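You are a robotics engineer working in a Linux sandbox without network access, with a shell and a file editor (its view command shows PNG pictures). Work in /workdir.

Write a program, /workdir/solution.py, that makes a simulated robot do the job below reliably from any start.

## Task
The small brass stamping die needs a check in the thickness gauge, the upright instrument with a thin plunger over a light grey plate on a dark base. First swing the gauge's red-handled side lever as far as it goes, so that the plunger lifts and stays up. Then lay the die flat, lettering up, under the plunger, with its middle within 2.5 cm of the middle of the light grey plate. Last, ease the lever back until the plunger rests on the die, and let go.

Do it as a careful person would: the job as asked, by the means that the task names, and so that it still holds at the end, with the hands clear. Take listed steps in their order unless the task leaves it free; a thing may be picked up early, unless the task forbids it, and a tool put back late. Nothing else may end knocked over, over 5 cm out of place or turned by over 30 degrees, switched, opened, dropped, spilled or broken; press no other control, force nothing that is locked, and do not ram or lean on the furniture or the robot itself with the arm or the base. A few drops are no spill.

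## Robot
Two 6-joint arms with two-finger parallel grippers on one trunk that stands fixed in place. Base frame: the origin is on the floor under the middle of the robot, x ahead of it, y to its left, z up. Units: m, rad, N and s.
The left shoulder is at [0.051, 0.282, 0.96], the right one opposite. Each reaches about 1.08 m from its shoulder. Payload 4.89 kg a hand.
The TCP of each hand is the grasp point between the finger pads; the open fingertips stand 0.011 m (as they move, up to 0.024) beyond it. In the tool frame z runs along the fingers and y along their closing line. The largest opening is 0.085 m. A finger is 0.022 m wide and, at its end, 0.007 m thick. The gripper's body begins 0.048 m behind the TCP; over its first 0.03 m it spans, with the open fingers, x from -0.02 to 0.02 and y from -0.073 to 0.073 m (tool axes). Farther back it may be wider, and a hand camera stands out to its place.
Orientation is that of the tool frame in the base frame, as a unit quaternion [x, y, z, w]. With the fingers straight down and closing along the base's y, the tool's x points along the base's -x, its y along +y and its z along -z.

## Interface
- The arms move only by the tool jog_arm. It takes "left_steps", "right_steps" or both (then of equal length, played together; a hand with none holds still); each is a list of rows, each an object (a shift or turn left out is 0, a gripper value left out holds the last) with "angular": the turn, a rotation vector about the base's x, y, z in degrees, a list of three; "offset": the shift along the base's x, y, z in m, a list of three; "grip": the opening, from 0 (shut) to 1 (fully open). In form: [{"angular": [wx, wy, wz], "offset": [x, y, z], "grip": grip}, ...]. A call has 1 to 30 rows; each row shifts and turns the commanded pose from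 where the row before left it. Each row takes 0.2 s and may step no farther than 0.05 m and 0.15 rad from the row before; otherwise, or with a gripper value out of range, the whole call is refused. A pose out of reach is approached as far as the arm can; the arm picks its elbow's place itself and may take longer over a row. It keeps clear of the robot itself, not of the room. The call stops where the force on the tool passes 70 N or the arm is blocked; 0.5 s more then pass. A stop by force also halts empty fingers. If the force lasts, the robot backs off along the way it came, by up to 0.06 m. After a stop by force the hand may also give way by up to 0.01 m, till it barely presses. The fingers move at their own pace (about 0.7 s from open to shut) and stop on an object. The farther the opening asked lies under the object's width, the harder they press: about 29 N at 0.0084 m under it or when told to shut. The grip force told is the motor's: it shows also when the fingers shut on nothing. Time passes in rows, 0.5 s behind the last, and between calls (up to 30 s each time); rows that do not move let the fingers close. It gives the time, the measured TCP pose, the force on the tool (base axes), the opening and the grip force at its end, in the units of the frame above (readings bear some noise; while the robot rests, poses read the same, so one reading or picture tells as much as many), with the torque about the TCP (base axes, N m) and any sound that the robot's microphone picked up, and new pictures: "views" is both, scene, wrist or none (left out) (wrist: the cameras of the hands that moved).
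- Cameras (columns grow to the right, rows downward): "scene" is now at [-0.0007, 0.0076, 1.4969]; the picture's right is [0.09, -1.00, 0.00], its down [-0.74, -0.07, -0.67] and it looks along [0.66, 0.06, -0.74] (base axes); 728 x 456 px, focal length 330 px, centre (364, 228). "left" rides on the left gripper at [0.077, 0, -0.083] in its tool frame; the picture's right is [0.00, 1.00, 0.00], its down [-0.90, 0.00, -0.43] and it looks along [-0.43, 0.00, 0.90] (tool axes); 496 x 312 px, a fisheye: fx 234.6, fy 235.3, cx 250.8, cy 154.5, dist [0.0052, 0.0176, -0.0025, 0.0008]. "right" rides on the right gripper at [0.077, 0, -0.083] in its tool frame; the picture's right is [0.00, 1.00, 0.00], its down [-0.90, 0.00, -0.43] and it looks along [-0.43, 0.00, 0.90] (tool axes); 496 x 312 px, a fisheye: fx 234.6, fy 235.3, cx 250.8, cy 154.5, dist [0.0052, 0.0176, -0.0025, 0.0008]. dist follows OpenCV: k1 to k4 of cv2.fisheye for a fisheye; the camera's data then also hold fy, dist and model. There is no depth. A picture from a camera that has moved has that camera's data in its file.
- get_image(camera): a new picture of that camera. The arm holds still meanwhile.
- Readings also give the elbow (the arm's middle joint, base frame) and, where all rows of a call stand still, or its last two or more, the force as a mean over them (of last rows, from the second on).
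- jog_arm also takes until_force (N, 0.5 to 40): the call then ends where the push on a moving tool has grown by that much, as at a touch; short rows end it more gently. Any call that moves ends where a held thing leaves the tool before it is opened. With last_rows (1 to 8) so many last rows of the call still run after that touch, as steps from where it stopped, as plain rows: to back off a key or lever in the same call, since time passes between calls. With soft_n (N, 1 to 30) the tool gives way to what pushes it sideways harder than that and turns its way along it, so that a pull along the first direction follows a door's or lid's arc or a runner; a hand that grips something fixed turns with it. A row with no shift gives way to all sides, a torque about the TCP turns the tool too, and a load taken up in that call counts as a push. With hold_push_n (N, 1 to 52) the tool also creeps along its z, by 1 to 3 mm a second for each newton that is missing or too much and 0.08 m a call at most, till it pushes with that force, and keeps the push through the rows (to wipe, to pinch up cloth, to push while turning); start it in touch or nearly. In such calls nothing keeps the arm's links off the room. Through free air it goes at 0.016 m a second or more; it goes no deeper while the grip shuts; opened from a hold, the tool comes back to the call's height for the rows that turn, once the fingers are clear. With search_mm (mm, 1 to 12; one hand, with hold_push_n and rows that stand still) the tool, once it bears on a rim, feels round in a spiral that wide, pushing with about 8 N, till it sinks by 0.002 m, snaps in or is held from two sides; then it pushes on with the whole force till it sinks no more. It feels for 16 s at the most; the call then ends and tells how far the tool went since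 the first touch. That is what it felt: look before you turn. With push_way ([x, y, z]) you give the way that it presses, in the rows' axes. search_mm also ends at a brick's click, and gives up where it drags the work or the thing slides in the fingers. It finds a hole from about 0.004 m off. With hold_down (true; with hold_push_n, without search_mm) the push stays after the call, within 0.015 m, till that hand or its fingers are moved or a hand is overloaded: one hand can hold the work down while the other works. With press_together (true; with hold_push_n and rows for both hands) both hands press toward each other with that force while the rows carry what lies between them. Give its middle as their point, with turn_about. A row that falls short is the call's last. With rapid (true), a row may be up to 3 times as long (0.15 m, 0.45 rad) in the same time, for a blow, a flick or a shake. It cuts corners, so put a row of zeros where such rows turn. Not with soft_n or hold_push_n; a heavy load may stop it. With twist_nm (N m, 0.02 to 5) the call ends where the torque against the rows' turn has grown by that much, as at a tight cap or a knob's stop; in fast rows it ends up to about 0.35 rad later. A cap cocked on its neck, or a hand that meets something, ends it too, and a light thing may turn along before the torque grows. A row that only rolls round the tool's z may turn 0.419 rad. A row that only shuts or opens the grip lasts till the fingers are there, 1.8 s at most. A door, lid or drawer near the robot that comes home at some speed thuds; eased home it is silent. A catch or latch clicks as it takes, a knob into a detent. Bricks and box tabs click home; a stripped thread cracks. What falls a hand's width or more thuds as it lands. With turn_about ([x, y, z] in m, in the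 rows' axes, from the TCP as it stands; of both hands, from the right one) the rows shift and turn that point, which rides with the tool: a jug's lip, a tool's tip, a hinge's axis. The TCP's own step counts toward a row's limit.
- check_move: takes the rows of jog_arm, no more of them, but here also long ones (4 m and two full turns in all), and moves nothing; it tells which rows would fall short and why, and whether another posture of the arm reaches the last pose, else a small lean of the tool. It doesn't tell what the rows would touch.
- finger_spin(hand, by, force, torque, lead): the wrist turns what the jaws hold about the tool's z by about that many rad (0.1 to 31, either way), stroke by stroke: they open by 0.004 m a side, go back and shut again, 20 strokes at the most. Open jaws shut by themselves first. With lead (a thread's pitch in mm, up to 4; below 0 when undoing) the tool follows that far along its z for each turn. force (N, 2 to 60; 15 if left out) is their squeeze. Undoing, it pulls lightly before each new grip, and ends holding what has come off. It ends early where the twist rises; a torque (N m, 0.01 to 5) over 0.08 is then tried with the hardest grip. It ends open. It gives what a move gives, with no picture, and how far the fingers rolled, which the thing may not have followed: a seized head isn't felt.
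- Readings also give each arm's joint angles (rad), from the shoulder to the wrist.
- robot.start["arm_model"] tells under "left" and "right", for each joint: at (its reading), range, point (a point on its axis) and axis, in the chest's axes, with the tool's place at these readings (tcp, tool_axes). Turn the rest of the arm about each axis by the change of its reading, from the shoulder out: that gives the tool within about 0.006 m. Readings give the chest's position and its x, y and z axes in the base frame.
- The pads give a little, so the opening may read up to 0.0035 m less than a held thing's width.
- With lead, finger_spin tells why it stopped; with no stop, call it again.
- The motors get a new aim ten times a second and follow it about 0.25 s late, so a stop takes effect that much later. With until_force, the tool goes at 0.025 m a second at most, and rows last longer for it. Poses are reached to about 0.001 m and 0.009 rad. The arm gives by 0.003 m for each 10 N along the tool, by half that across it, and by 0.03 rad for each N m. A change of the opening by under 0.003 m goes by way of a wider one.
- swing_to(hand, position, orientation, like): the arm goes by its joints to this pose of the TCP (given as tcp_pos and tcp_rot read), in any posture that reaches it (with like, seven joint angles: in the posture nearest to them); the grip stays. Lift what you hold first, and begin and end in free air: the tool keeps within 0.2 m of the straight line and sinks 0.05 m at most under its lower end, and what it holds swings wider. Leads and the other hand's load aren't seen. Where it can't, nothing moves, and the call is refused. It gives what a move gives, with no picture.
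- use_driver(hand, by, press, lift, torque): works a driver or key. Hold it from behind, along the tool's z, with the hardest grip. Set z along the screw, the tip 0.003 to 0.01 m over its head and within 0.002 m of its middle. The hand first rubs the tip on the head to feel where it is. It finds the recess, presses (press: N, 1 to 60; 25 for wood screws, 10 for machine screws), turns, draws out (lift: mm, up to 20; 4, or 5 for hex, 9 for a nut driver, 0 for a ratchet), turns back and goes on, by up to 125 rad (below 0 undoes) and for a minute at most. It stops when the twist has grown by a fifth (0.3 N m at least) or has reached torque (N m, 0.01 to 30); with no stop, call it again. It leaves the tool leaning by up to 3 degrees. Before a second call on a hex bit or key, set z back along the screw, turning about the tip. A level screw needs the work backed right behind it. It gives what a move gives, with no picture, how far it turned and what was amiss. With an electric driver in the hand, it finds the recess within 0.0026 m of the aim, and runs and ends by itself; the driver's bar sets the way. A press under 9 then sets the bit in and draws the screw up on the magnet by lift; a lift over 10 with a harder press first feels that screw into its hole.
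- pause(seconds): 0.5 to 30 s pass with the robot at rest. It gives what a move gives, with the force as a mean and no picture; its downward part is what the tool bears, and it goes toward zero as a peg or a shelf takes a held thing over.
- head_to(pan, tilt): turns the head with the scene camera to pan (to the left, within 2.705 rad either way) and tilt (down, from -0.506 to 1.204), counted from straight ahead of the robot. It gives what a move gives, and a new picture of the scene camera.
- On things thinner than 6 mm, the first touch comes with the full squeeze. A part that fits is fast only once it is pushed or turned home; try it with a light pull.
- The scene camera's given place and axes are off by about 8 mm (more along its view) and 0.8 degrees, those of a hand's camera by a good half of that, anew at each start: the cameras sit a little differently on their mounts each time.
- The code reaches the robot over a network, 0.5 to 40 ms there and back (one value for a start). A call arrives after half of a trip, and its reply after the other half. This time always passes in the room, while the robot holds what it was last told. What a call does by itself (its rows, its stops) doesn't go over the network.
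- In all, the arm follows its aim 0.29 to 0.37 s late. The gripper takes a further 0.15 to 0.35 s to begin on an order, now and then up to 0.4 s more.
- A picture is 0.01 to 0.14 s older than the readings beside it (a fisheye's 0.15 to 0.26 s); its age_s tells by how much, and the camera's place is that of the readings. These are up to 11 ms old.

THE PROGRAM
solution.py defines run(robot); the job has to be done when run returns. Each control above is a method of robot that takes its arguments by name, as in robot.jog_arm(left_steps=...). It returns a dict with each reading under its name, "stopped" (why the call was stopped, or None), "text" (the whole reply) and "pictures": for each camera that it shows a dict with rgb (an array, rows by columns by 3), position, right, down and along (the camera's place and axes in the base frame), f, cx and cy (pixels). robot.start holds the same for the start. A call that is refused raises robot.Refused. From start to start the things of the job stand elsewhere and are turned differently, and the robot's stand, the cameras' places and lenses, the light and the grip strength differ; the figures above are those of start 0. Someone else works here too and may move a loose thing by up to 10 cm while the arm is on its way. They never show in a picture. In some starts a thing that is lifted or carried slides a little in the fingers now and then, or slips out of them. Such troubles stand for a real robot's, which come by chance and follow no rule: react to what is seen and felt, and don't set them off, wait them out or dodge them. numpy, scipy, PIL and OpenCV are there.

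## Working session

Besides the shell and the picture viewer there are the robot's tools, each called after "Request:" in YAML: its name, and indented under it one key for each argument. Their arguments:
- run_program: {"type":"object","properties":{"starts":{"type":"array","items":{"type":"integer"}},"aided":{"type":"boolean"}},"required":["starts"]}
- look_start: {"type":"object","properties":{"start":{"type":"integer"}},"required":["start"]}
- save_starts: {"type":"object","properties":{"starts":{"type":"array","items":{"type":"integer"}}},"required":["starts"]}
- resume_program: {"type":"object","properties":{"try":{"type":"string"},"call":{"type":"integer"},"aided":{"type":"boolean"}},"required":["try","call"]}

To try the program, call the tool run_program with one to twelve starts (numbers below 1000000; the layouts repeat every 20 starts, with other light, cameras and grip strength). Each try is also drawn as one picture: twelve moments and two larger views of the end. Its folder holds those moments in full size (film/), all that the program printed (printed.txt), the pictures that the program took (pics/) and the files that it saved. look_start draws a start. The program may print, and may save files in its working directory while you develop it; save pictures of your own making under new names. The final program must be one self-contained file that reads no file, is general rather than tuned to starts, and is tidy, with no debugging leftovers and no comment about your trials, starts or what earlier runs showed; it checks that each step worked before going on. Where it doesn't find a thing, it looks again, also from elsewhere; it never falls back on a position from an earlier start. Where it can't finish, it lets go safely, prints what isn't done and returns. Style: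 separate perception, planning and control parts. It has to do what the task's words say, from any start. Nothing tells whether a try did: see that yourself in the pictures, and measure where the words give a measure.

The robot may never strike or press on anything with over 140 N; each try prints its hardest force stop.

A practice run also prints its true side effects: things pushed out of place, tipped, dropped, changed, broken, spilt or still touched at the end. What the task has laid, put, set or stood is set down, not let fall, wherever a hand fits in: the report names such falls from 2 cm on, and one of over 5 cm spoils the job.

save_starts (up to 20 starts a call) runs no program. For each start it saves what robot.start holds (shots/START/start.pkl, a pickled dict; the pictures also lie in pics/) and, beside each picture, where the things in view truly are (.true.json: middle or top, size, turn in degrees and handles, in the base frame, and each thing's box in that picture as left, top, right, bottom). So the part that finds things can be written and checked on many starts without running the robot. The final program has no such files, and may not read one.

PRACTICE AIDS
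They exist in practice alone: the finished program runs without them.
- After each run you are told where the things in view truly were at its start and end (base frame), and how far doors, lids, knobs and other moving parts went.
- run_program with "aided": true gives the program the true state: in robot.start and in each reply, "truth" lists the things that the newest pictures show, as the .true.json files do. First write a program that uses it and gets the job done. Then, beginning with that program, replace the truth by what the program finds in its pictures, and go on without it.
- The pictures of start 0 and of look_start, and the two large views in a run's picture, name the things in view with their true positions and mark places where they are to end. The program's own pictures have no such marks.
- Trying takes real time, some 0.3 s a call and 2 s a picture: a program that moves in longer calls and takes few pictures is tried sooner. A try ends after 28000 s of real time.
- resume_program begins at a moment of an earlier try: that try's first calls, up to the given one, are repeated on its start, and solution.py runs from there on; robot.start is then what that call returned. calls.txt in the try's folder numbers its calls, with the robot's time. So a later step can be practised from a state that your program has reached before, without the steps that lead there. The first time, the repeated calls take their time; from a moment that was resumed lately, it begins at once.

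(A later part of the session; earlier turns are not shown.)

View /workdir/dev/m0.png

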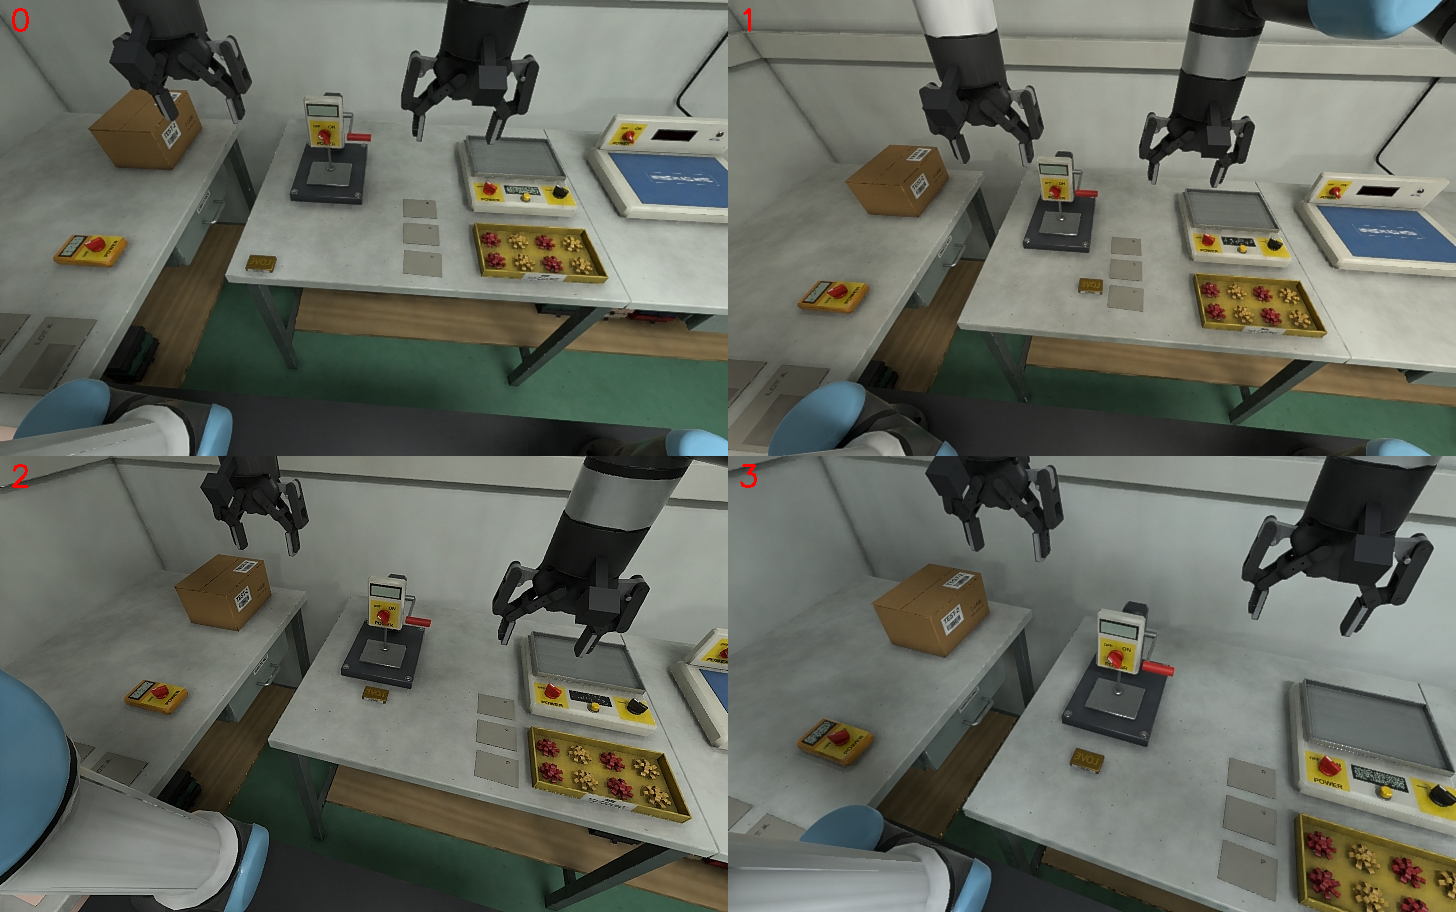

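View /workdir/dev/m4.png

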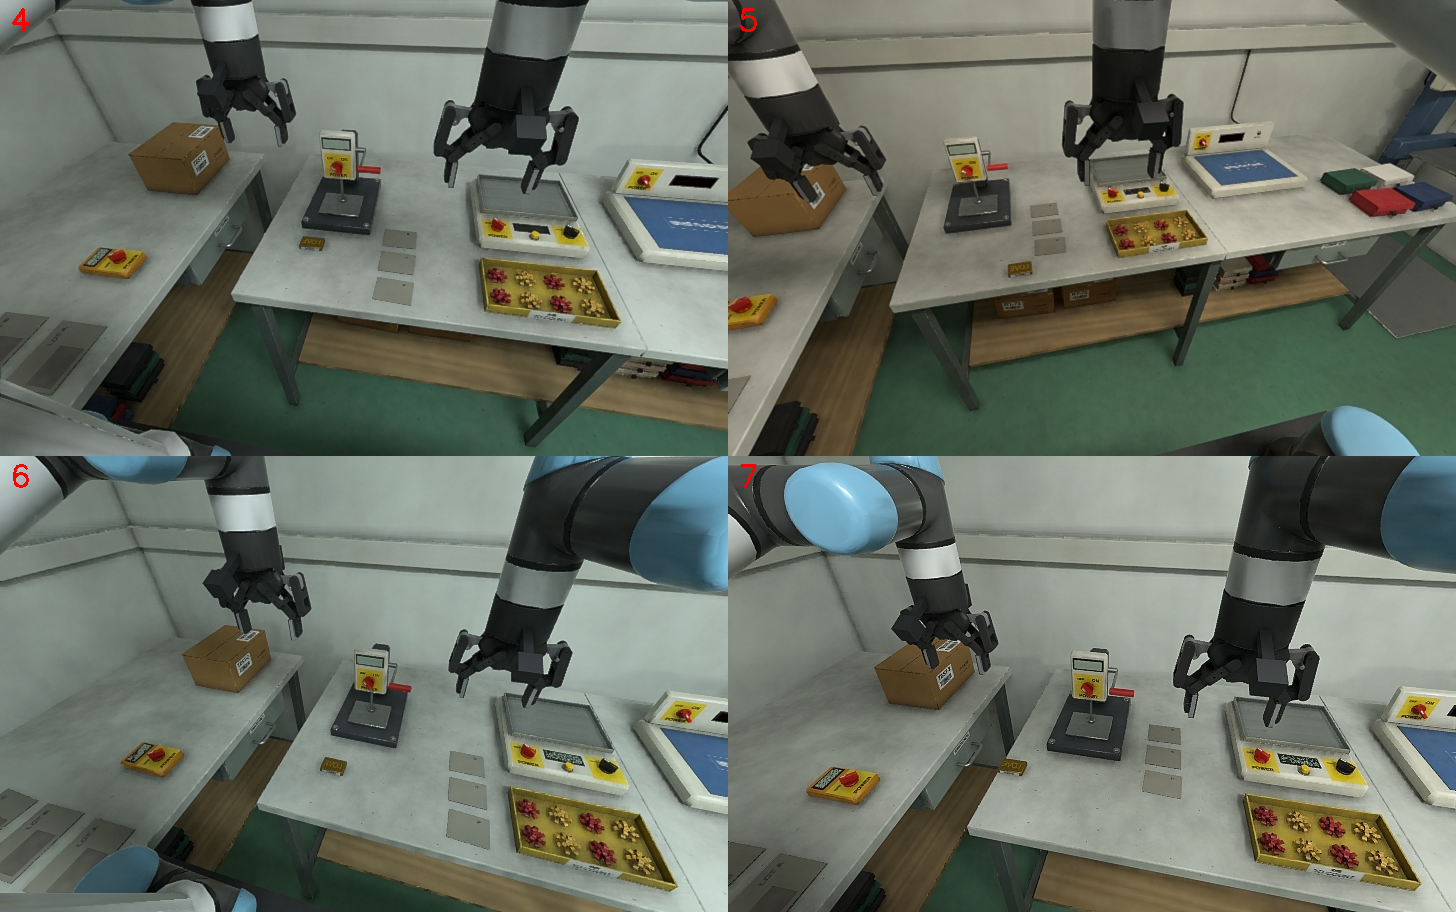

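View /workdir/dev/m8.png

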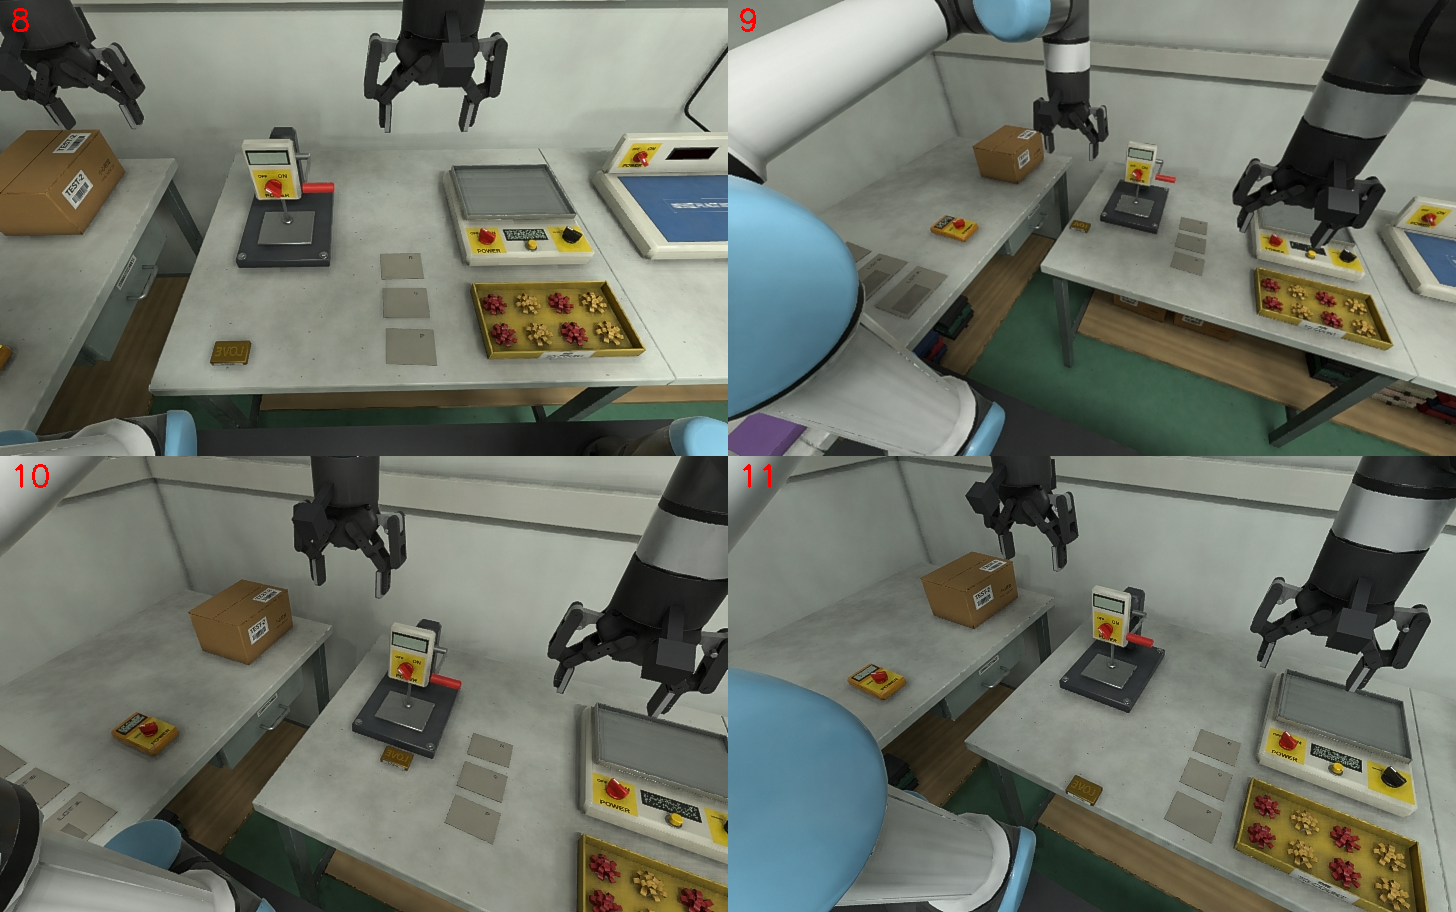

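View /workdir/dev/m12.png

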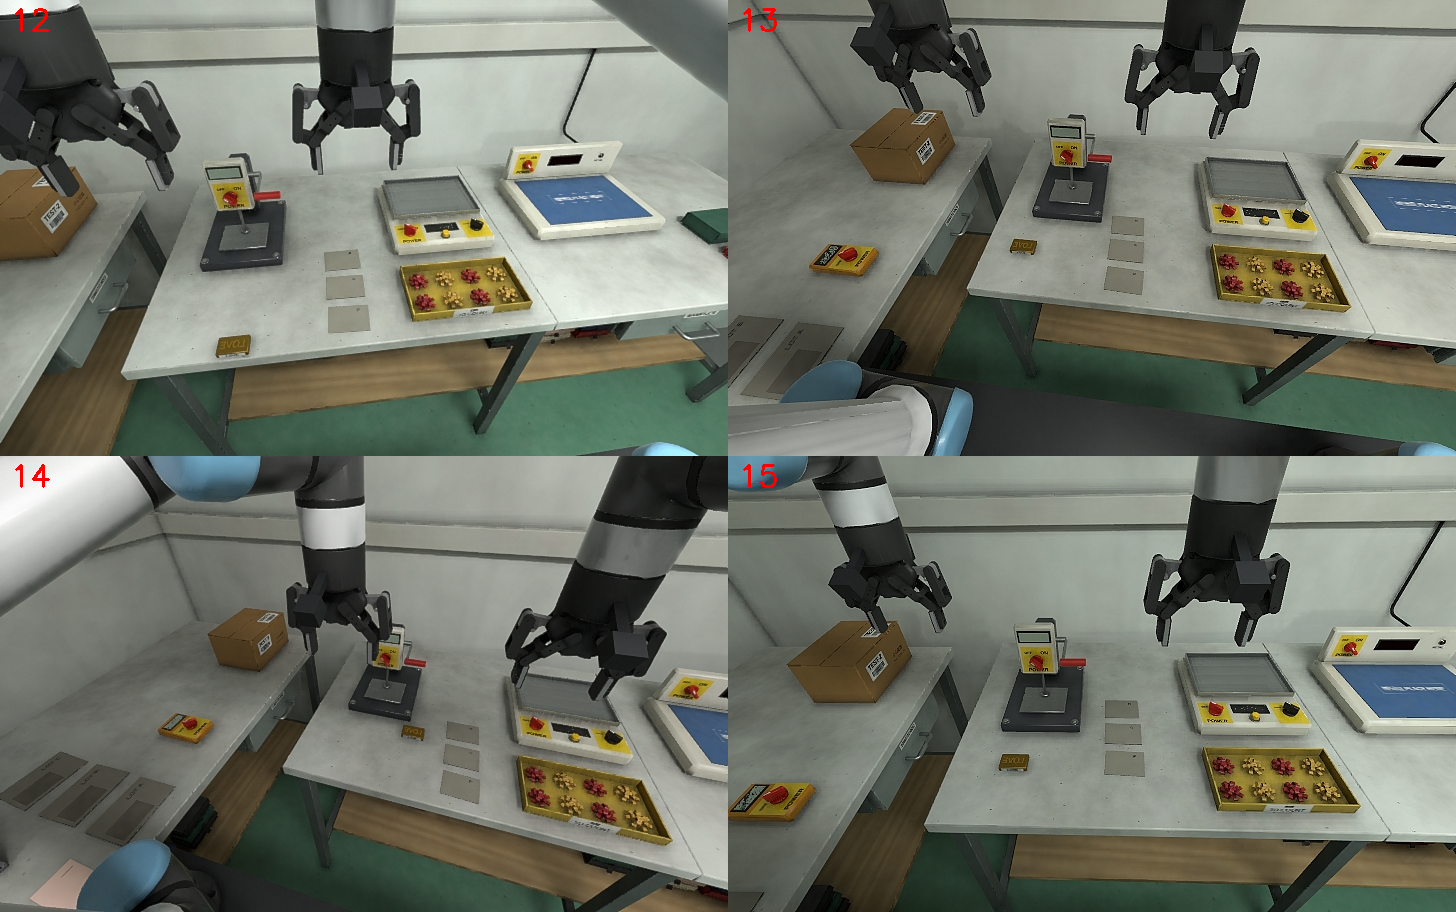

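View /workdir/dev/m16.png

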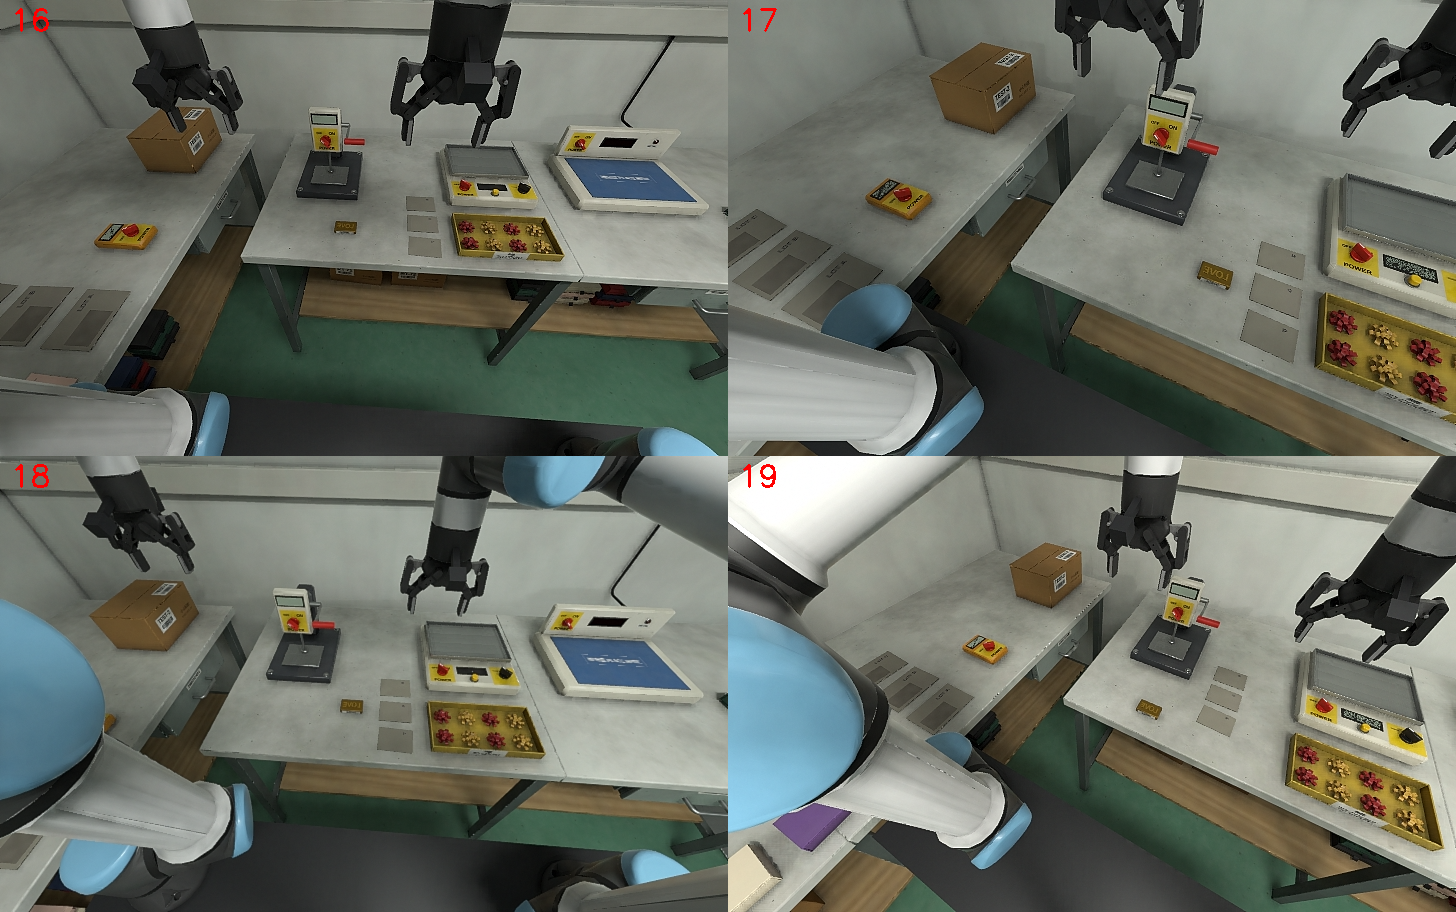

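```bash
cd /workdir; python3 -c "
import json,pickle
for s in range(20):
    d=pickle.load(open(f'shots/{s}/start.pkl','rb'))
    T={}
    for c in ('left','right','scene'):
        for t in json.load(open(f'shots/{s}/pics/000_{c}.true.json'))['things']: T[t['name']]=t
    print(s,d['left_tcp_pos'],d['right_tcp_pos'],d['chest position'],d['head pan, tilt'])
    for t in T.values(): print('    ',{k:v for k,v in t.items() if k not in ('moves',)})
"
```

```text
0 [0.3949, 0.2626, 1.275] [0.3805, -0.076, 1.2707] [-0.0002, -0.0001, 0.9599] [0.089, 0.84]
     {'name': 'thickness gauge lifting lever', 'centre': [0.8, 0.099, 1.0], 'handles': [[0.765, 0.08, 1.0]], 'axis': [0.0, 1.0, 0.0], 'pivot': [0.875, 0.14, 1.0], 'now': -0.0, 'shut_open': [0.0, 60.0], 'box': [343, 112, 371, 142]}
     {'name': 'brass die', 'centre': [0.468, 0.313, 0.808], 'size': [0.07, 0.045, 0.016], 'yaw': -90.0, 'tilt': 0, 'foot_top_z': [0.8, 0.816], 'box': [245, 255, 277, 273]}
     {'name': 'thickness gauge anvil', 'top': [0.805, 0.18, 0.838], 'size': [0.12, 0.1], 'yaw': -90.0}
1 [0.3446, 0.1783, 1.3017] [0.3742, -0.1017, 1.263] [0.0002, -0.0, 0.9599] [0.094, 0.764]
     {'name': 'thickness gauge lifting lever', 'centre': [0.7, 0.099, 1.0], 'handles': [[0.665, 0.08, 1.0]], 'axis': [0.0, 1.0, 0.0], 'pivot': [0.775, 0.14, 1.0], 'now': -0.0, 'shut_open': [0.0, 60.0], 'box': [344, 169, 370, 197]}
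     {'name': 'brass die', 'centre': [0.475, 0.053, 0.808], 'size': [0.07, 0.045, 0.016], 'yaw': -90.0, 'tilt': 0, 'foot_top_z': [0.8, 0.816], 'box': [350, 278, 375, 295]}
     {'name': 'thickness gauge anvil', 'top': [0.705, 0.18, 0.838], 'size': [0.12, 0.1], 'yaw': -90.0}
2 [0.4574, 0.3235, 1.2783] [0.3737, -0.1052, 1.2351] [0.0002, -0.0001, 0.96] [0.264, 0.794]
     {'name': 'thickness gauge lifting lever', 'centre': [0.75, 0.099, 1.0], 'handles': [[0.715, 0.08, 1.0]], 'axis': [0.0, 1.0, 0.0], 'pivot': [0.825, 0.14, 1.0], 'now': -0.0, 'shut_open': [0.0, 60.0], 'box': [405, 139, 431, 171]}
     {'name': 'brass die', 'centre': [0.602, 0.166, 0.808], 'size': [0.07, 0.045, 0.016], 'yaw': -90.0, 'tilt': 0, 'foot_top_z': [0.8, 0.816], 'box': [362, 230, 389, 248]}
     {'name': 'thickness gauge anvil', 'top': [0.755, 0.18, 0.838], 'size': [0.12, 0.1], 'yaw': -90.0}
     {'name': 'thickness gauge power switch', 'centre': [0.727, 0.18, 0.99], 'handles': [[0.719, 0.18, 0.99]], 'axis': [1.0, 0.0, 0.0], 'pivot': [0.74, 0.18, 0.99], 'now': 0.0, 'shut_open': [0.0, 90.0], 'box': [377, 154, 390, 169]}
     {'name': 'board coupon', 'centre': [0.455, -0.172, 0.801], 'size': [0.1, 0.075, 0.002], 'yaw': -93.0, 'tilt': 0, 'foot_top_z': [0.8, 0.802], 'box': [474, 294, 519, 332]}
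3 [0.3826, 0.2805, 1.3084] [0.3805, -0.0757, 1.285] [-0.0, -0.0001, 0.9602] [0.339, 0.796]
     {'name': 'thickness gauge lifting lever', 'centre': [0.6, 0.099, 1.0], 'handles': [[0.565, 0.08, 1.0]], 'axis': [0.0, 1.0, 0.0], 'pivot': [0.675, 0.14, 1.0], 'now': -0.0, 'shut_open': [0.0, 60.0], 'box': [414, 174, 447, 221]}
     {'name': 'brass die', 'centre': [0.421, 0.191, 0.808], 'size': [0.07, 0.045, 0.016], 'yaw': -90.0, 'tilt': 0, 'foot_top_z': [0.8, 0.816], 'box': [341, 292, 377, 318]}
     {'name': 'thickness gauge anvil', 'top': [0.605, 0.18, 0.838], 'size': [0.12, 0.1], 'yaw': -90.0}
     {'name': 'thickness gauge power switch', 'centre': [0.577, 0.18, 0.99], 'handles': [[0.569, 0.18, 0.99]], 'axis': [1.0, 0.0, 0.0], 'pivot': [0.59, 0.18, 0.99], 'now': 0.0, 'shut_open': [0.0, 90.0], 'box': [379, 194, 396, 213]}
4 [0.4873, 0.2771, 1.2502] [0.3786, -0.0855, 1.2706] [0.0, -0.0, 0.96] [0.157, 0.728]
     {'name': 'thickness gauge lifting lever', 'centre': [0.85, 0.149, 1.0], 'handles': [[0.815, 0.13, 1.0]], 'axis': [0.0, 1.0, 0.0], 'pivot': [0.925, 0.19, 1.0], 'now': -0.0, 'shut_open': [0.0, 60.0], 'box': [355, 147, 381, 174]}
     {'name': 'brass die', 'centre': [0.688, 0.286, 0.808], 'size': [0.07, 0.045, 0.016], 'yaw': -90.0, 'tilt': 0, 'foot_top_z': [0.8, 0.816], 'box': [299, 236, 325, 251]}
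     {'name': 'thickness gauge anvil', 'top': [0.855, 0.23, 0.838], 'size': [0.12, 0.1], 'yaw': -90.0}
     {'name': 'thickness gauge power switch', 'centre': [0.827, 0.23, 0.99], 'handles': [[0.819, 0.23, 0.99]], 'axis': [1.0, 0.0, 0.0], 'pivot': [0.84, 0.23, 0.99], 'now': 0.0, 'shut_open': [0.0, 90.0], 'box': [330, 161, 343, 176]}
5 [0.4927, 0.2672, 1.2366] [0.3632, -0.1367, 1.2943] [-0.0, 0.0, 0.9599] [-0.215, 0.693]
     {'name': 'thickness gauge lifting lever', 'centre': [1.0, 0.098, 1.0], 'handles': [[0.965, 0.08, 1.0]], 'axis': [0.0, 1.0, 0.0], 'pivot': [1.075, 0.14, 1.0], 'now': -0.0, 'shut_open': [0.0, 60.0], 'box': [253, 150, 280, 171]}
     {'name': 'brass die', 'centre': [0.685, 0.049, 0.808], 'size': [0.07, 0.045, 0.016], 'yaw': -90.0, 'tilt': 0, 'foot_top_z': [0.8, 0.816], 'box': [280, 261, 305, 278]}
     {'name': 'thickness gauge anvil', 'top': [1.005, 0.18, 0.838], 'size': [0.12, 0.1], 'yaw': -90.0}
6 [0.3835, 0.2792, 1.2952] [0.3779, -0.088, 1.2376] [-0.0001, -0.0001, 0.9601] [0.258, 0.641]
     {'name': 'thickness gauge lifting lever', 'centre': [0.7, 0.099, 1.0], 'handles': [[0.665, 0.08, 1.0]], 'axis': [0.0, 1.0, 0.0], 'pivot': [0.775, 0.14, 1.0], 'now': -0.0, 'shut_open': [0.0, 60.0], 'box': [388, 206, 412, 236]}
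     {'name': 'brass die', 'centre': [0.489, 0.237, 0.808], 'size': [0.07, 0.045, 0.016], 'yaw': -90.0, 'tilt': 0, 'foot_top_z': [0.8, 0.816], 'box': [320, 301, 347, 320]}
     {'name': 'thickness gauge anvil', 'top': [0.705, 0.18, 0.838], 'size': [0.12, 0.1], 'yaw': -90.0}
     {'name': 'thickness gauge power switch', 'centre': [0.677, 0.18, 0.99], 'handles': [[0.669, 0.18, 0.99]], 'axis': [1.0, 0.0, 0.0], 'pivot': [0.69, 0.18, 0.99], 'now': 0.0, 'shut_open': [0.0, 90.0], 'box': [362, 220, 375, 234]}
     {'name': 'board coupon', 'centre': [0.405, -0.144, 0.801], 'size': [0.1, 0.075, 0.002], 'yaw': -93.0, 'tilt': 0, 'foot_top_z': [0.8, 0.802], 'box': [446, 353, 490, 394]}
7 [0.4539, 0.3289, 1.237] [0.3774, -0.0895, 1.2588] [-0.0002, 0.0, 0.9599] [0.192, 0.586]
     {'name': 'thickness gauge lifting lever', 'centre': [0.8, 0.099, 1.0], 'handles': [[0.765, 0.08, 1.0]], 'axis': [0.0, 1.0, 0.0], 'pivot': [0.875, 0.14, 1.0], 'now': -0.0, 'shut_open': [0.0, 60.0], 'box': [379, 211, 406, 241]}
     {'name': 'brass die', 'centre': [0.621, 0.361, 0.808], 'size': [0.07, 0.045, 0.016], 'yaw': -90.0, 'tilt': 0, 'foot_top_z': [0.8, 0.816], 'box': [270, 302, 299, 320]}
     {'name': 'thickness gauge anvil', 'top': [0.805, 0.18, 0.838], 'size': [0.12, 0.1], 'yaw': -90.0}
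     {'name': 'thickness gauge power switch', 'centre': [0.777, 0.18, 0.99], 'handles': [[0.769, 0.18, 0.99]], 'axis': [1.0, 0.0, 0.0], 'pivot': [0.79, 0.18, 0.99], 'now': 0.0, 'shut_open': [0.0, 90.0], 'box': [353, 226, 366, 241]}
8 [0.4403, 0.347, 1.2362] [0.379, -0.0827, 1.2651] [0.0001, 0.0, 0.96] [-0.014, 0.836]
     {'name': 'thickness gauge lifting lever', 'centre': [0.6, 0.099, 1.0], 'handles': [[0.565, 0.08, 1.0]], 'axis': [0.0, 1.0, 0.0], 'pivot': [0.675, 0.14, 1.0], 'now': -0.0, 'shut_open': [0.0, 60.0], 'box': [295, 153, 335, 193]}
     {'name': 'brass die', 'centre': [0.296, 0.256, 0.808], 'size': [0.07, 0.045, 0.016], 'yaw': -90.0, 'tilt': 0, 'foot_top_z': [0.8, 0.816], 'box': [210, 340, 252, 366]}
     {'name': 'thickness gauge anvil', 'top': [0.605, 0.18, 0.838], 'size': [0.12, 0.1], 'yaw': -90.0}
     {'name': 'thickness gauge power switch', 'centre': [0.577, 0.18, 0.99], 'handles': [[0.569, 0.18, 0.99]], 'axis': [1.0, 0.0, 0.0], 'pivot': [0.59, 0.18, 0.99], 'now': 0.0, 'shut_open': [0.0, 90.0], 'box': [264, 179, 282, 198]}
     {'name': 'thickness gauge foot', 'centre': [0.625, 0.18, 0.893], 'axis': [0.0, 0.0, 1.0], 'now': -0.0, 'shut_open': [0.0, 0.04], 'box': [281, 199, 293, 224]}
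9 [0.4984, 0.2562, 1.2382] [0.3714, -0.1124, 1.2404] [-0.0001, 0.0001, 0.9599] [0.363, 0.724]
     {'name': 'thickness gauge lifting lever', 'centre': [0.9, 0.098, 1.0], 'handles': [[0.865, 0.08, 1.0]], 'axis': [0.0, 1.0, 0.0], 'pivot': [0.975, 0.14, 1.0], 'now': -0.0, 'shut_open': [0.0, 60.0], 'box': [427, 159, 448, 183]}
     {'name': 'brass die', 'centre': [0.746, 0.345, 0.808], 'size': [0.07, 0.045, 0.016], 'yaw': -90.0, 'tilt': 0, 'foot_top_z': [0.8, 0.816], 'box': [341, 220, 363, 233]}
     {'name': 'thickness gauge anvil', 'top': [0.905, 0.18, 0.838], 'size': [0.12, 0.1], 'yaw': -90.0}
10 [0.4022, 0.2511, 1.2986] [0.3797, -0.0801, 1.24] [0.0001, 0.0, 0.9599] [0.443, 0.723]
     {'name': 'thickness gauge lifting lever', 'centre': [0.65, 0.149, 1.0], 'handles': [[0.615, 0.13, 1.0]], 'axis': [0.0, 1.0, 0.0], 'pivot': [0.725, 0.19, 1.0], 'now': -0.0, 'shut_open': [0.0, 60.0], 'box': [430, 189, 462, 234]}
     {'name': 'brass die', 'centre': [0.52, 0.2, 0.808], 'size': [0.07, 0.045, 0.016], 'yaw': -90.0, 'tilt': 0, 'foot_top_z': [0.8, 0.816], 'box': [380, 290, 414, 315]}
     {'name': 'thickness gauge anvil', 'top': [0.655, 0.23, 0.838], 'size': [0.12, 0.1], 'yaw': -90.0}
     {'name': 'thickness gauge power switch', 'centre': [0.627, 0.23, 0.99], 'handles': [[0.619, 0.23, 0.99]], 'axis': [1.0, 0.0, 0.0], 'pivot': [0.64, 0.23, 0.99], 'now': 0.0, 'shut_open': [0.0, 90.0], 'box': [397, 206, 414, 225]}
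11 [0.4138, 0.3781, 1.2806] [0.3875, -0.0208, 1.2352] [0.0001, -0.0001, 0.96] [0.503, 0.737]
     {'name': 'thickness gauge lifting lever', 'centre': [0.7, 0.299, 1.0], 'handles': [[0.665, 0.28, 1.0]], 'axis': [0.0, 1.0, 0.0], 'pivot': [0.775, 0.34, 1.0], 'now': -0.0, 'shut_open': [0.0, 60.0], 'box': [398, 153, 426, 192]}
     {'name': 'brass die', 'centre': [0.347, 0.264, 0.808], 'size': [0.07, 0.045, 0.016], 'yaw': -90.0, 'tilt': 0, 'foot_top_z': [0.8, 0.816], 'box': [337, 319, 375, 350]}
     {'name': 'thickness gauge anvil', 'top': [0.705, 0.38, 0.838], 'size': [0.12, 0.1], 'yaw': -90.0}
     {'name': 'thickness gauge power switch', 'centre': [0.677, 0.38, 0.99], 'handles': [[0.669, 0.38, 0.99]], 'axis': [1.0, 0.0, 0.0], 'pivot': [0.69, 0.38, 0.99], 'now': 0.0, 'shut_open': [0.0, 90.0], 'box': [370, 167, 385, 184]}
     {'name': 'star bow', 'centre': [0.42, -0.164, 0.813], 'size': [0.052, 0.052, 0.019], 'yaw': -40.0, 'tilt': 0, 'foot_top_z': [0.804, 0.823], 'box': [559, 384, 589, 413]}
     {'name': 'board coupon', 'centre': [0.405, 0.037, 0.801], 'size': [0.1, 0.075, 0.002], 'yaw': -93.0, 'tilt': 0, 'foot_top_z': [0.8, 0.802], 'box': [436, 335, 494, 388]}
12 [0.3345, 0.1962, 1.3216] [0.3837, -0.0586, 1.2991] [-0.0, -0.0, 0.96] [-0.126, 0.71]
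     {'name': 'thickness gauge lifting lever', 'centre': [0.8, 0.149, 1.0], 'handles': [[0.765, 0.13, 1.0]], 'axis': [0.0, 1.0, 0.0], 'pivot': [0.875, 0.19, 1.0], 'now': -0.0, 'shut_open': [0.0, 60.0], 'box': [247, 171, 281, 200]}
     {'name': 'brass die', 'centre': [0.46, 0.216, 0.808], 'size': [0.07, 0.045, 0.016], 'yaw': -90.0, 'tilt': 0, 'foot_top_z': [0.8, 0.816], 'box': [215, 334, 251, 358]}
     {'name': 'thickness gauge anvil', 'top': [0.805, 0.23, 0.838], 'size': [0.12, 0.1], 'yaw': -90.0}
13 [0.3898, 0.27, 1.2981] [0.3837, -0.0567, 1.2879] [-0.0001, 0.0002, 0.9599] [0.124, 0.834]
     {'name': 'thickness gauge lifting lever', 'centre': [0.75, 0.099, 1.0], 'handles': [[0.715, 0.08, 1.0]], 'axis': [0.0, 1.0, 0.0], 'pivot': [0.825, 0.14, 1.0], 'now': -0.0, 'shut_open': [0.0, 60.0], 'box': [357, 133, 384, 163]}
     {'name': 'brass die', 'centre': [0.53, 0.284, 0.808], 'size': [0.07, 0.045, 0.016], 'yaw': -90.0, 'tilt': 0, 'foot_top_z': [0.8, 0.816], 'box': [282, 239, 309, 255]}
     {'name': 'thickness gauge anvil', 'top': [0.755, 0.18, 0.838], 'size': [0.12, 0.1], 'yaw': -90.0}
14 [0.3542, 0.1588, 1.2796] [0.3629, -0.1369, 1.2718] [0.0001, -0.0, 0.9601] [0.305, 0.66]
     {'name': 'thickness gauge lifting lever', 'centre': [0.8, 0.099, 1.0], 'handles': [[0.765, 0.08, 1.0]], 'axis': [0.0, 1.0, 0.0], 'pivot': [0.875, 0.14, 1.0], 'now': -0.0, 'shut_open': [0.0, 60.0], 'box': [403, 184, 426, 212]}
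     {'name': 'brass die', 'centre': [0.656, 0.054, 0.808], 'size': [0.07, 0.045, 0.016], 'yaw': -90.0, 'tilt': 0, 'foot_top_z': [0.8, 0.816], 'box': [401, 269, 425, 285]}
     {'name': 'thickness gauge anvil', 'top': [0.805, 0.18, 0.838], 'size': [0.12, 0.1], 'yaw': -90.0}
15 [0.469, 0.3068, 1.2461] [0.3704, -0.1157, 1.2851] [-0.0001, -0.0001, 0.96] [0.031, 0.682]
     {'name': 'thickness gauge lifting lever', 'centre': [0.75, 0.099, 1.0], 'handles': [[0.715, 0.08, 1.0]], 'axis': [0.0, 1.0, 0.0], 'pivot': [0.825, 0.14, 1.0], 'now': -0.0, 'shut_open': [0.0, 60.0], 'box': [327, 181, 358, 210]}
     {'name': 'brass die', 'centre': [0.546, 0.231, 0.808], 'size': [0.07, 0.045, 0.016], 'yaw': -90.0, 'tilt': 0, 'foot_top_z': [0.8, 0.816], 'box': [270, 298, 302, 315]}
     {'name': 'thickness gauge anvil', 'top': [0.755, 0.18, 0.838], 'size': [0.12, 0.1], 'yaw': -90.0}
     {'name': 'thickness gauge power switch', 'centre': [0.727, 0.18, 0.99], 'handles': [[0.719, 0.18, 0.99]], 'axis': [1.0, 0.0, 0.0], 'pivot': [0.74, 0.18, 0.99], 'now': 0.0, 'shut_open': [0.0, 90.0], 'box': [301, 199, 316, 215]}
16 [0.4704, 0.3051, 1.2469] [0.3785, -0.0848, 1.2926] [0.0002, 0.0, 0.9601] [0.07, 0.799]
     {'name': 'thickness gauge lifting lever', 'centre': [0.9, 0.098, 1.0], 'handles': [[0.865, 0.08, 1.0]], 'axis': [0.0, 1.0, 0.0], 'pivot': [0.975, 0.14, 1.0], 'now': -0.0, 'shut_open': [0.0, 60.0], 'box': [341, 123, 365, 145]}
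     {'name': 'brass die', 'centre': [0.664, 0.097, 0.808], 'size': [0.07, 0.045, 0.016], 'yaw': -90.0, 'tilt': 0, 'foot_top_z': [0.8, 0.816], 'box': [334, 221, 357, 234]}
     {'name': 'thickness gauge anvil', 'top': [0.905, 0.18, 0.838], 'size': [0.12, 0.1], 'yaw': -90.0}
17 [0.3503, 0.1666, 1.2898] [0.454, -0.1365, 1.2338] [0.0001, -0.0001, 0.9599] [0.449, 0.876]
     {'name': 'thickness gauge lifting lever', 'centre': [0.7, 0.099, 1.0], 'handles': [[0.665, 0.08, 1.0]], 'axis': [0.0, 1.0, 0.0], 'pivot': [0.775, 0.14, 1.0], 'now': -0.0, 'shut_open': [0.0, 60.0], 'box': [459, 112, 491, 156]}
     {'name': 'brass die', 'centre': [0.494, -0.035, 0.808], 'size': [0.07, 0.045, 0.016], 'yaw': -90.0, 'tilt': 0, 'foot_top_z': [0.8, 0.816], 'box': [469, 261, 506, 290]}
     {'name': 'thickness gauge anvil', 'top': [0.705, 0.18, 0.838], 'size': [0.12, 0.1], 'yaw': -90.0}
     {'name': 'board coupon', 'centre': [0.405, -0.165, 0.801], 'size': [0.1, 0.075, 0.002], 'yaw': -93.0, 'tilt': 0, 'foot_top_z': [0.8, 0.802], 'box': [512, 309, 571, 364]}
     {'name': 'thickness gauge power switch', 'centre': [0.677, 0.18, 0.99], 'handles': [[0.669, 0.18, 0.99]], 'axis': [1.0, 0.0, 0.0], 'pivot': [0.69, 0.18, 0.99], 'now': 0.0, 'shut_open': [0.0, 90.0], 'box': [425, 128, 441, 147]}
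     {'name': 'counting scale power switch', 'centre': [0.64, -0.3, 0.863], 'handles': [[0.64, -0.3, 0.87]], 'axis': [0.0, 0.0, -1.0], 'pivot': [0.64, -0.3, 0.849], 'now': 0.0, 'shut_open': [0.0, 90.0], 'box': [622, 243, 645, 263]}
     {'name': 'star bow', 'centre': [0.49, -0.292, 0.813], 'size': [0.052, 0.052, 0.019], 'yaw': -95.0, 'tilt': 0, 'foot_top_z': [0.804, 0.823], 'box': [601, 310, 630, 335]}
18 [0.4987, 0.4452, 1.2448] [0.4645, -0.0949, 1.1989] [-0.0001, -0.0002, 0.96] [0.082, 0.846]
     {'name': 'thickness gauge lifting lever', 'centre': [0.7, 0.199, 1.0], 'handles': [[0.665, 0.18, 1.0]], 'axis': [0.0, 1.0, 0.0], 'pivot': [0.775, 0.24, 1.0], 'now': -0.0, 'shut_open': [0.0, 60.0], 'box': [309, 146, 335, 173]}
     {'name': 'brass die', 'centre': [0.511, 0.086, 0.808], 'size': [0.07, 0.045, 0.016], 'yaw': -90.0, 'tilt': 0, 'foot_top_z': [0.8, 0.816], 'box': [340, 243, 363, 258]}
     {'name': 'thickness gauge anvil', 'top': [0.705, 0.28, 0.838], 'size': [0.12, 0.1], 'yaw': -90.0}
     {'name': 'thickness gauge power switch', 'centre': [0.677, 0.28, 0.99], 'handles': [[0.669, 0.28, 0.99]], 'axis': [1.0, 0.0, 0.0], 'pivot': [0.69, 0.28, 0.99], 'now': 0.0, 'shut_open': [0.0, 90.0], 'box': [287, 161, 300, 175]}
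     {'name': 'counting scale power switch', 'centre': [0.64, -0.2, 0.863], 'handles': [[0.64, -0.2, 0.87]], 'axis': [0.0, 0.0, -1.0], 'pivot': [0.64, -0.2, 0.849], 'now': 0.0, 'shut_open': [0.0, 90.0], 'box': [437, 207, 449, 220]}
     {'name': 'star bow', 'centre': [0.42, -0.264, 0.813], 'size': [0.052, 0.052, 0.019], 'yaw': -40.0, 'tilt': 0, 'foot_top_z': [0.804, 0.823], 'box': [461, 274, 480, 291]}
     {'name': 'board coupon', 'centre': [0.605, -0.051, 0.801], 'size': [0.1, 0.075, 0.002], 'yaw': -90.0, 'tilt': 0, 'foot_top_z': [0.8, 0.802], 'box': [380, 223, 411, 241]}
     {'name': 'counting scale tare button', 'centre': [0.617, -0.3, 0.86], 'handles': [[0.617, -0.3, 0.866]], 'axis': [0.0, 0.0, -1.0], 'now': -0.0, 'shut_open': [0.0, 0.005], 'box': [471, 218, 479, 225]}
     {'name': 'parts tray', 'centre': [0.455, -0.3, 0.815], 'size': [0.3, 0.16, 0.03], 'yaw': -90.0, 'tilt': 0, 'foot_top_z': [0.8, 0.83], 'box': [426, 245, 546, 303]}
19 [0.4287, 0.2032, 1.2656] [0.4594, -0.1179, 1.2273] [0.0, 0.0001, 0.9601] [0.51, 0.853]
     {'name': 'thickness gauge lifting lever', 'centre': [0.8, 0.099, 1.0], 'handles': [[0.765, 0.08, 1.0]], 'axis': [0.0, 1.0, 0.0], 'pivot': [0.875, 0.14, 1.0], 'now': -0.0, 'shut_open': [0.0, 60.0], 'box': [468, 141, 492, 172]}
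     {'name': 'brass die', 'centre': [0.521, 0.141, 0.808], 'size': [0.07, 0.045, 0.016], 'yaw': -90.0, 'tilt': 0, 'foot_top_z': [0.8, 0.816], 'box': [408, 243, 434, 264]}
     {'name': 'thickness gauge anvil', 'top': [0.805, 0.18, 0.838], 'size': [0.12, 0.1], 'yaw': -90.0}
     {'name': 'thickness gauge power switch', 'centre': [0.777, 0.18, 0.99], 'handles': [[0.769, 0.18, 0.99]], 'axis': [1.0, 0.0, 0.0], 'pivot': [0.79, 0.18, 0.99], 'now': 0.0, 'shut_open': [0.0, 90.0], 'box': [444, 151, 456, 165]}
```

```bash
cd /workdir; cat > dev/crop.py <<'E'
import pickle, numpy as np, cv2
def L(s,c): 
    d=pickle.load(open(f'shots/{s}/start.pkl','rb')); return np.ascontiguousarray(d['pictures'][c]['rgb'][:,:,::-1])
a=L(10,'scene')[150:330,335:485]; b=L(8,'scene')[110:290,215:365]
cv2.imwrite('dev/c.png',cv2.resize(np.hstack([a,b]),None,fx=5,fy=5,interpolation=cv2.INTER_CUBIC))
ims=[np.hstack([L(s,'left'),L(s,'right')]) for s in (3,8,10)]
cv2.imwrite('dev/d.png',cv2.resize(np.vstack(ims),None,fx=1.4,fy=1.4,interpolation=cv2.INTER_CUBIC))
E
python3 dev/crop.py
```

```text
(no output)
```

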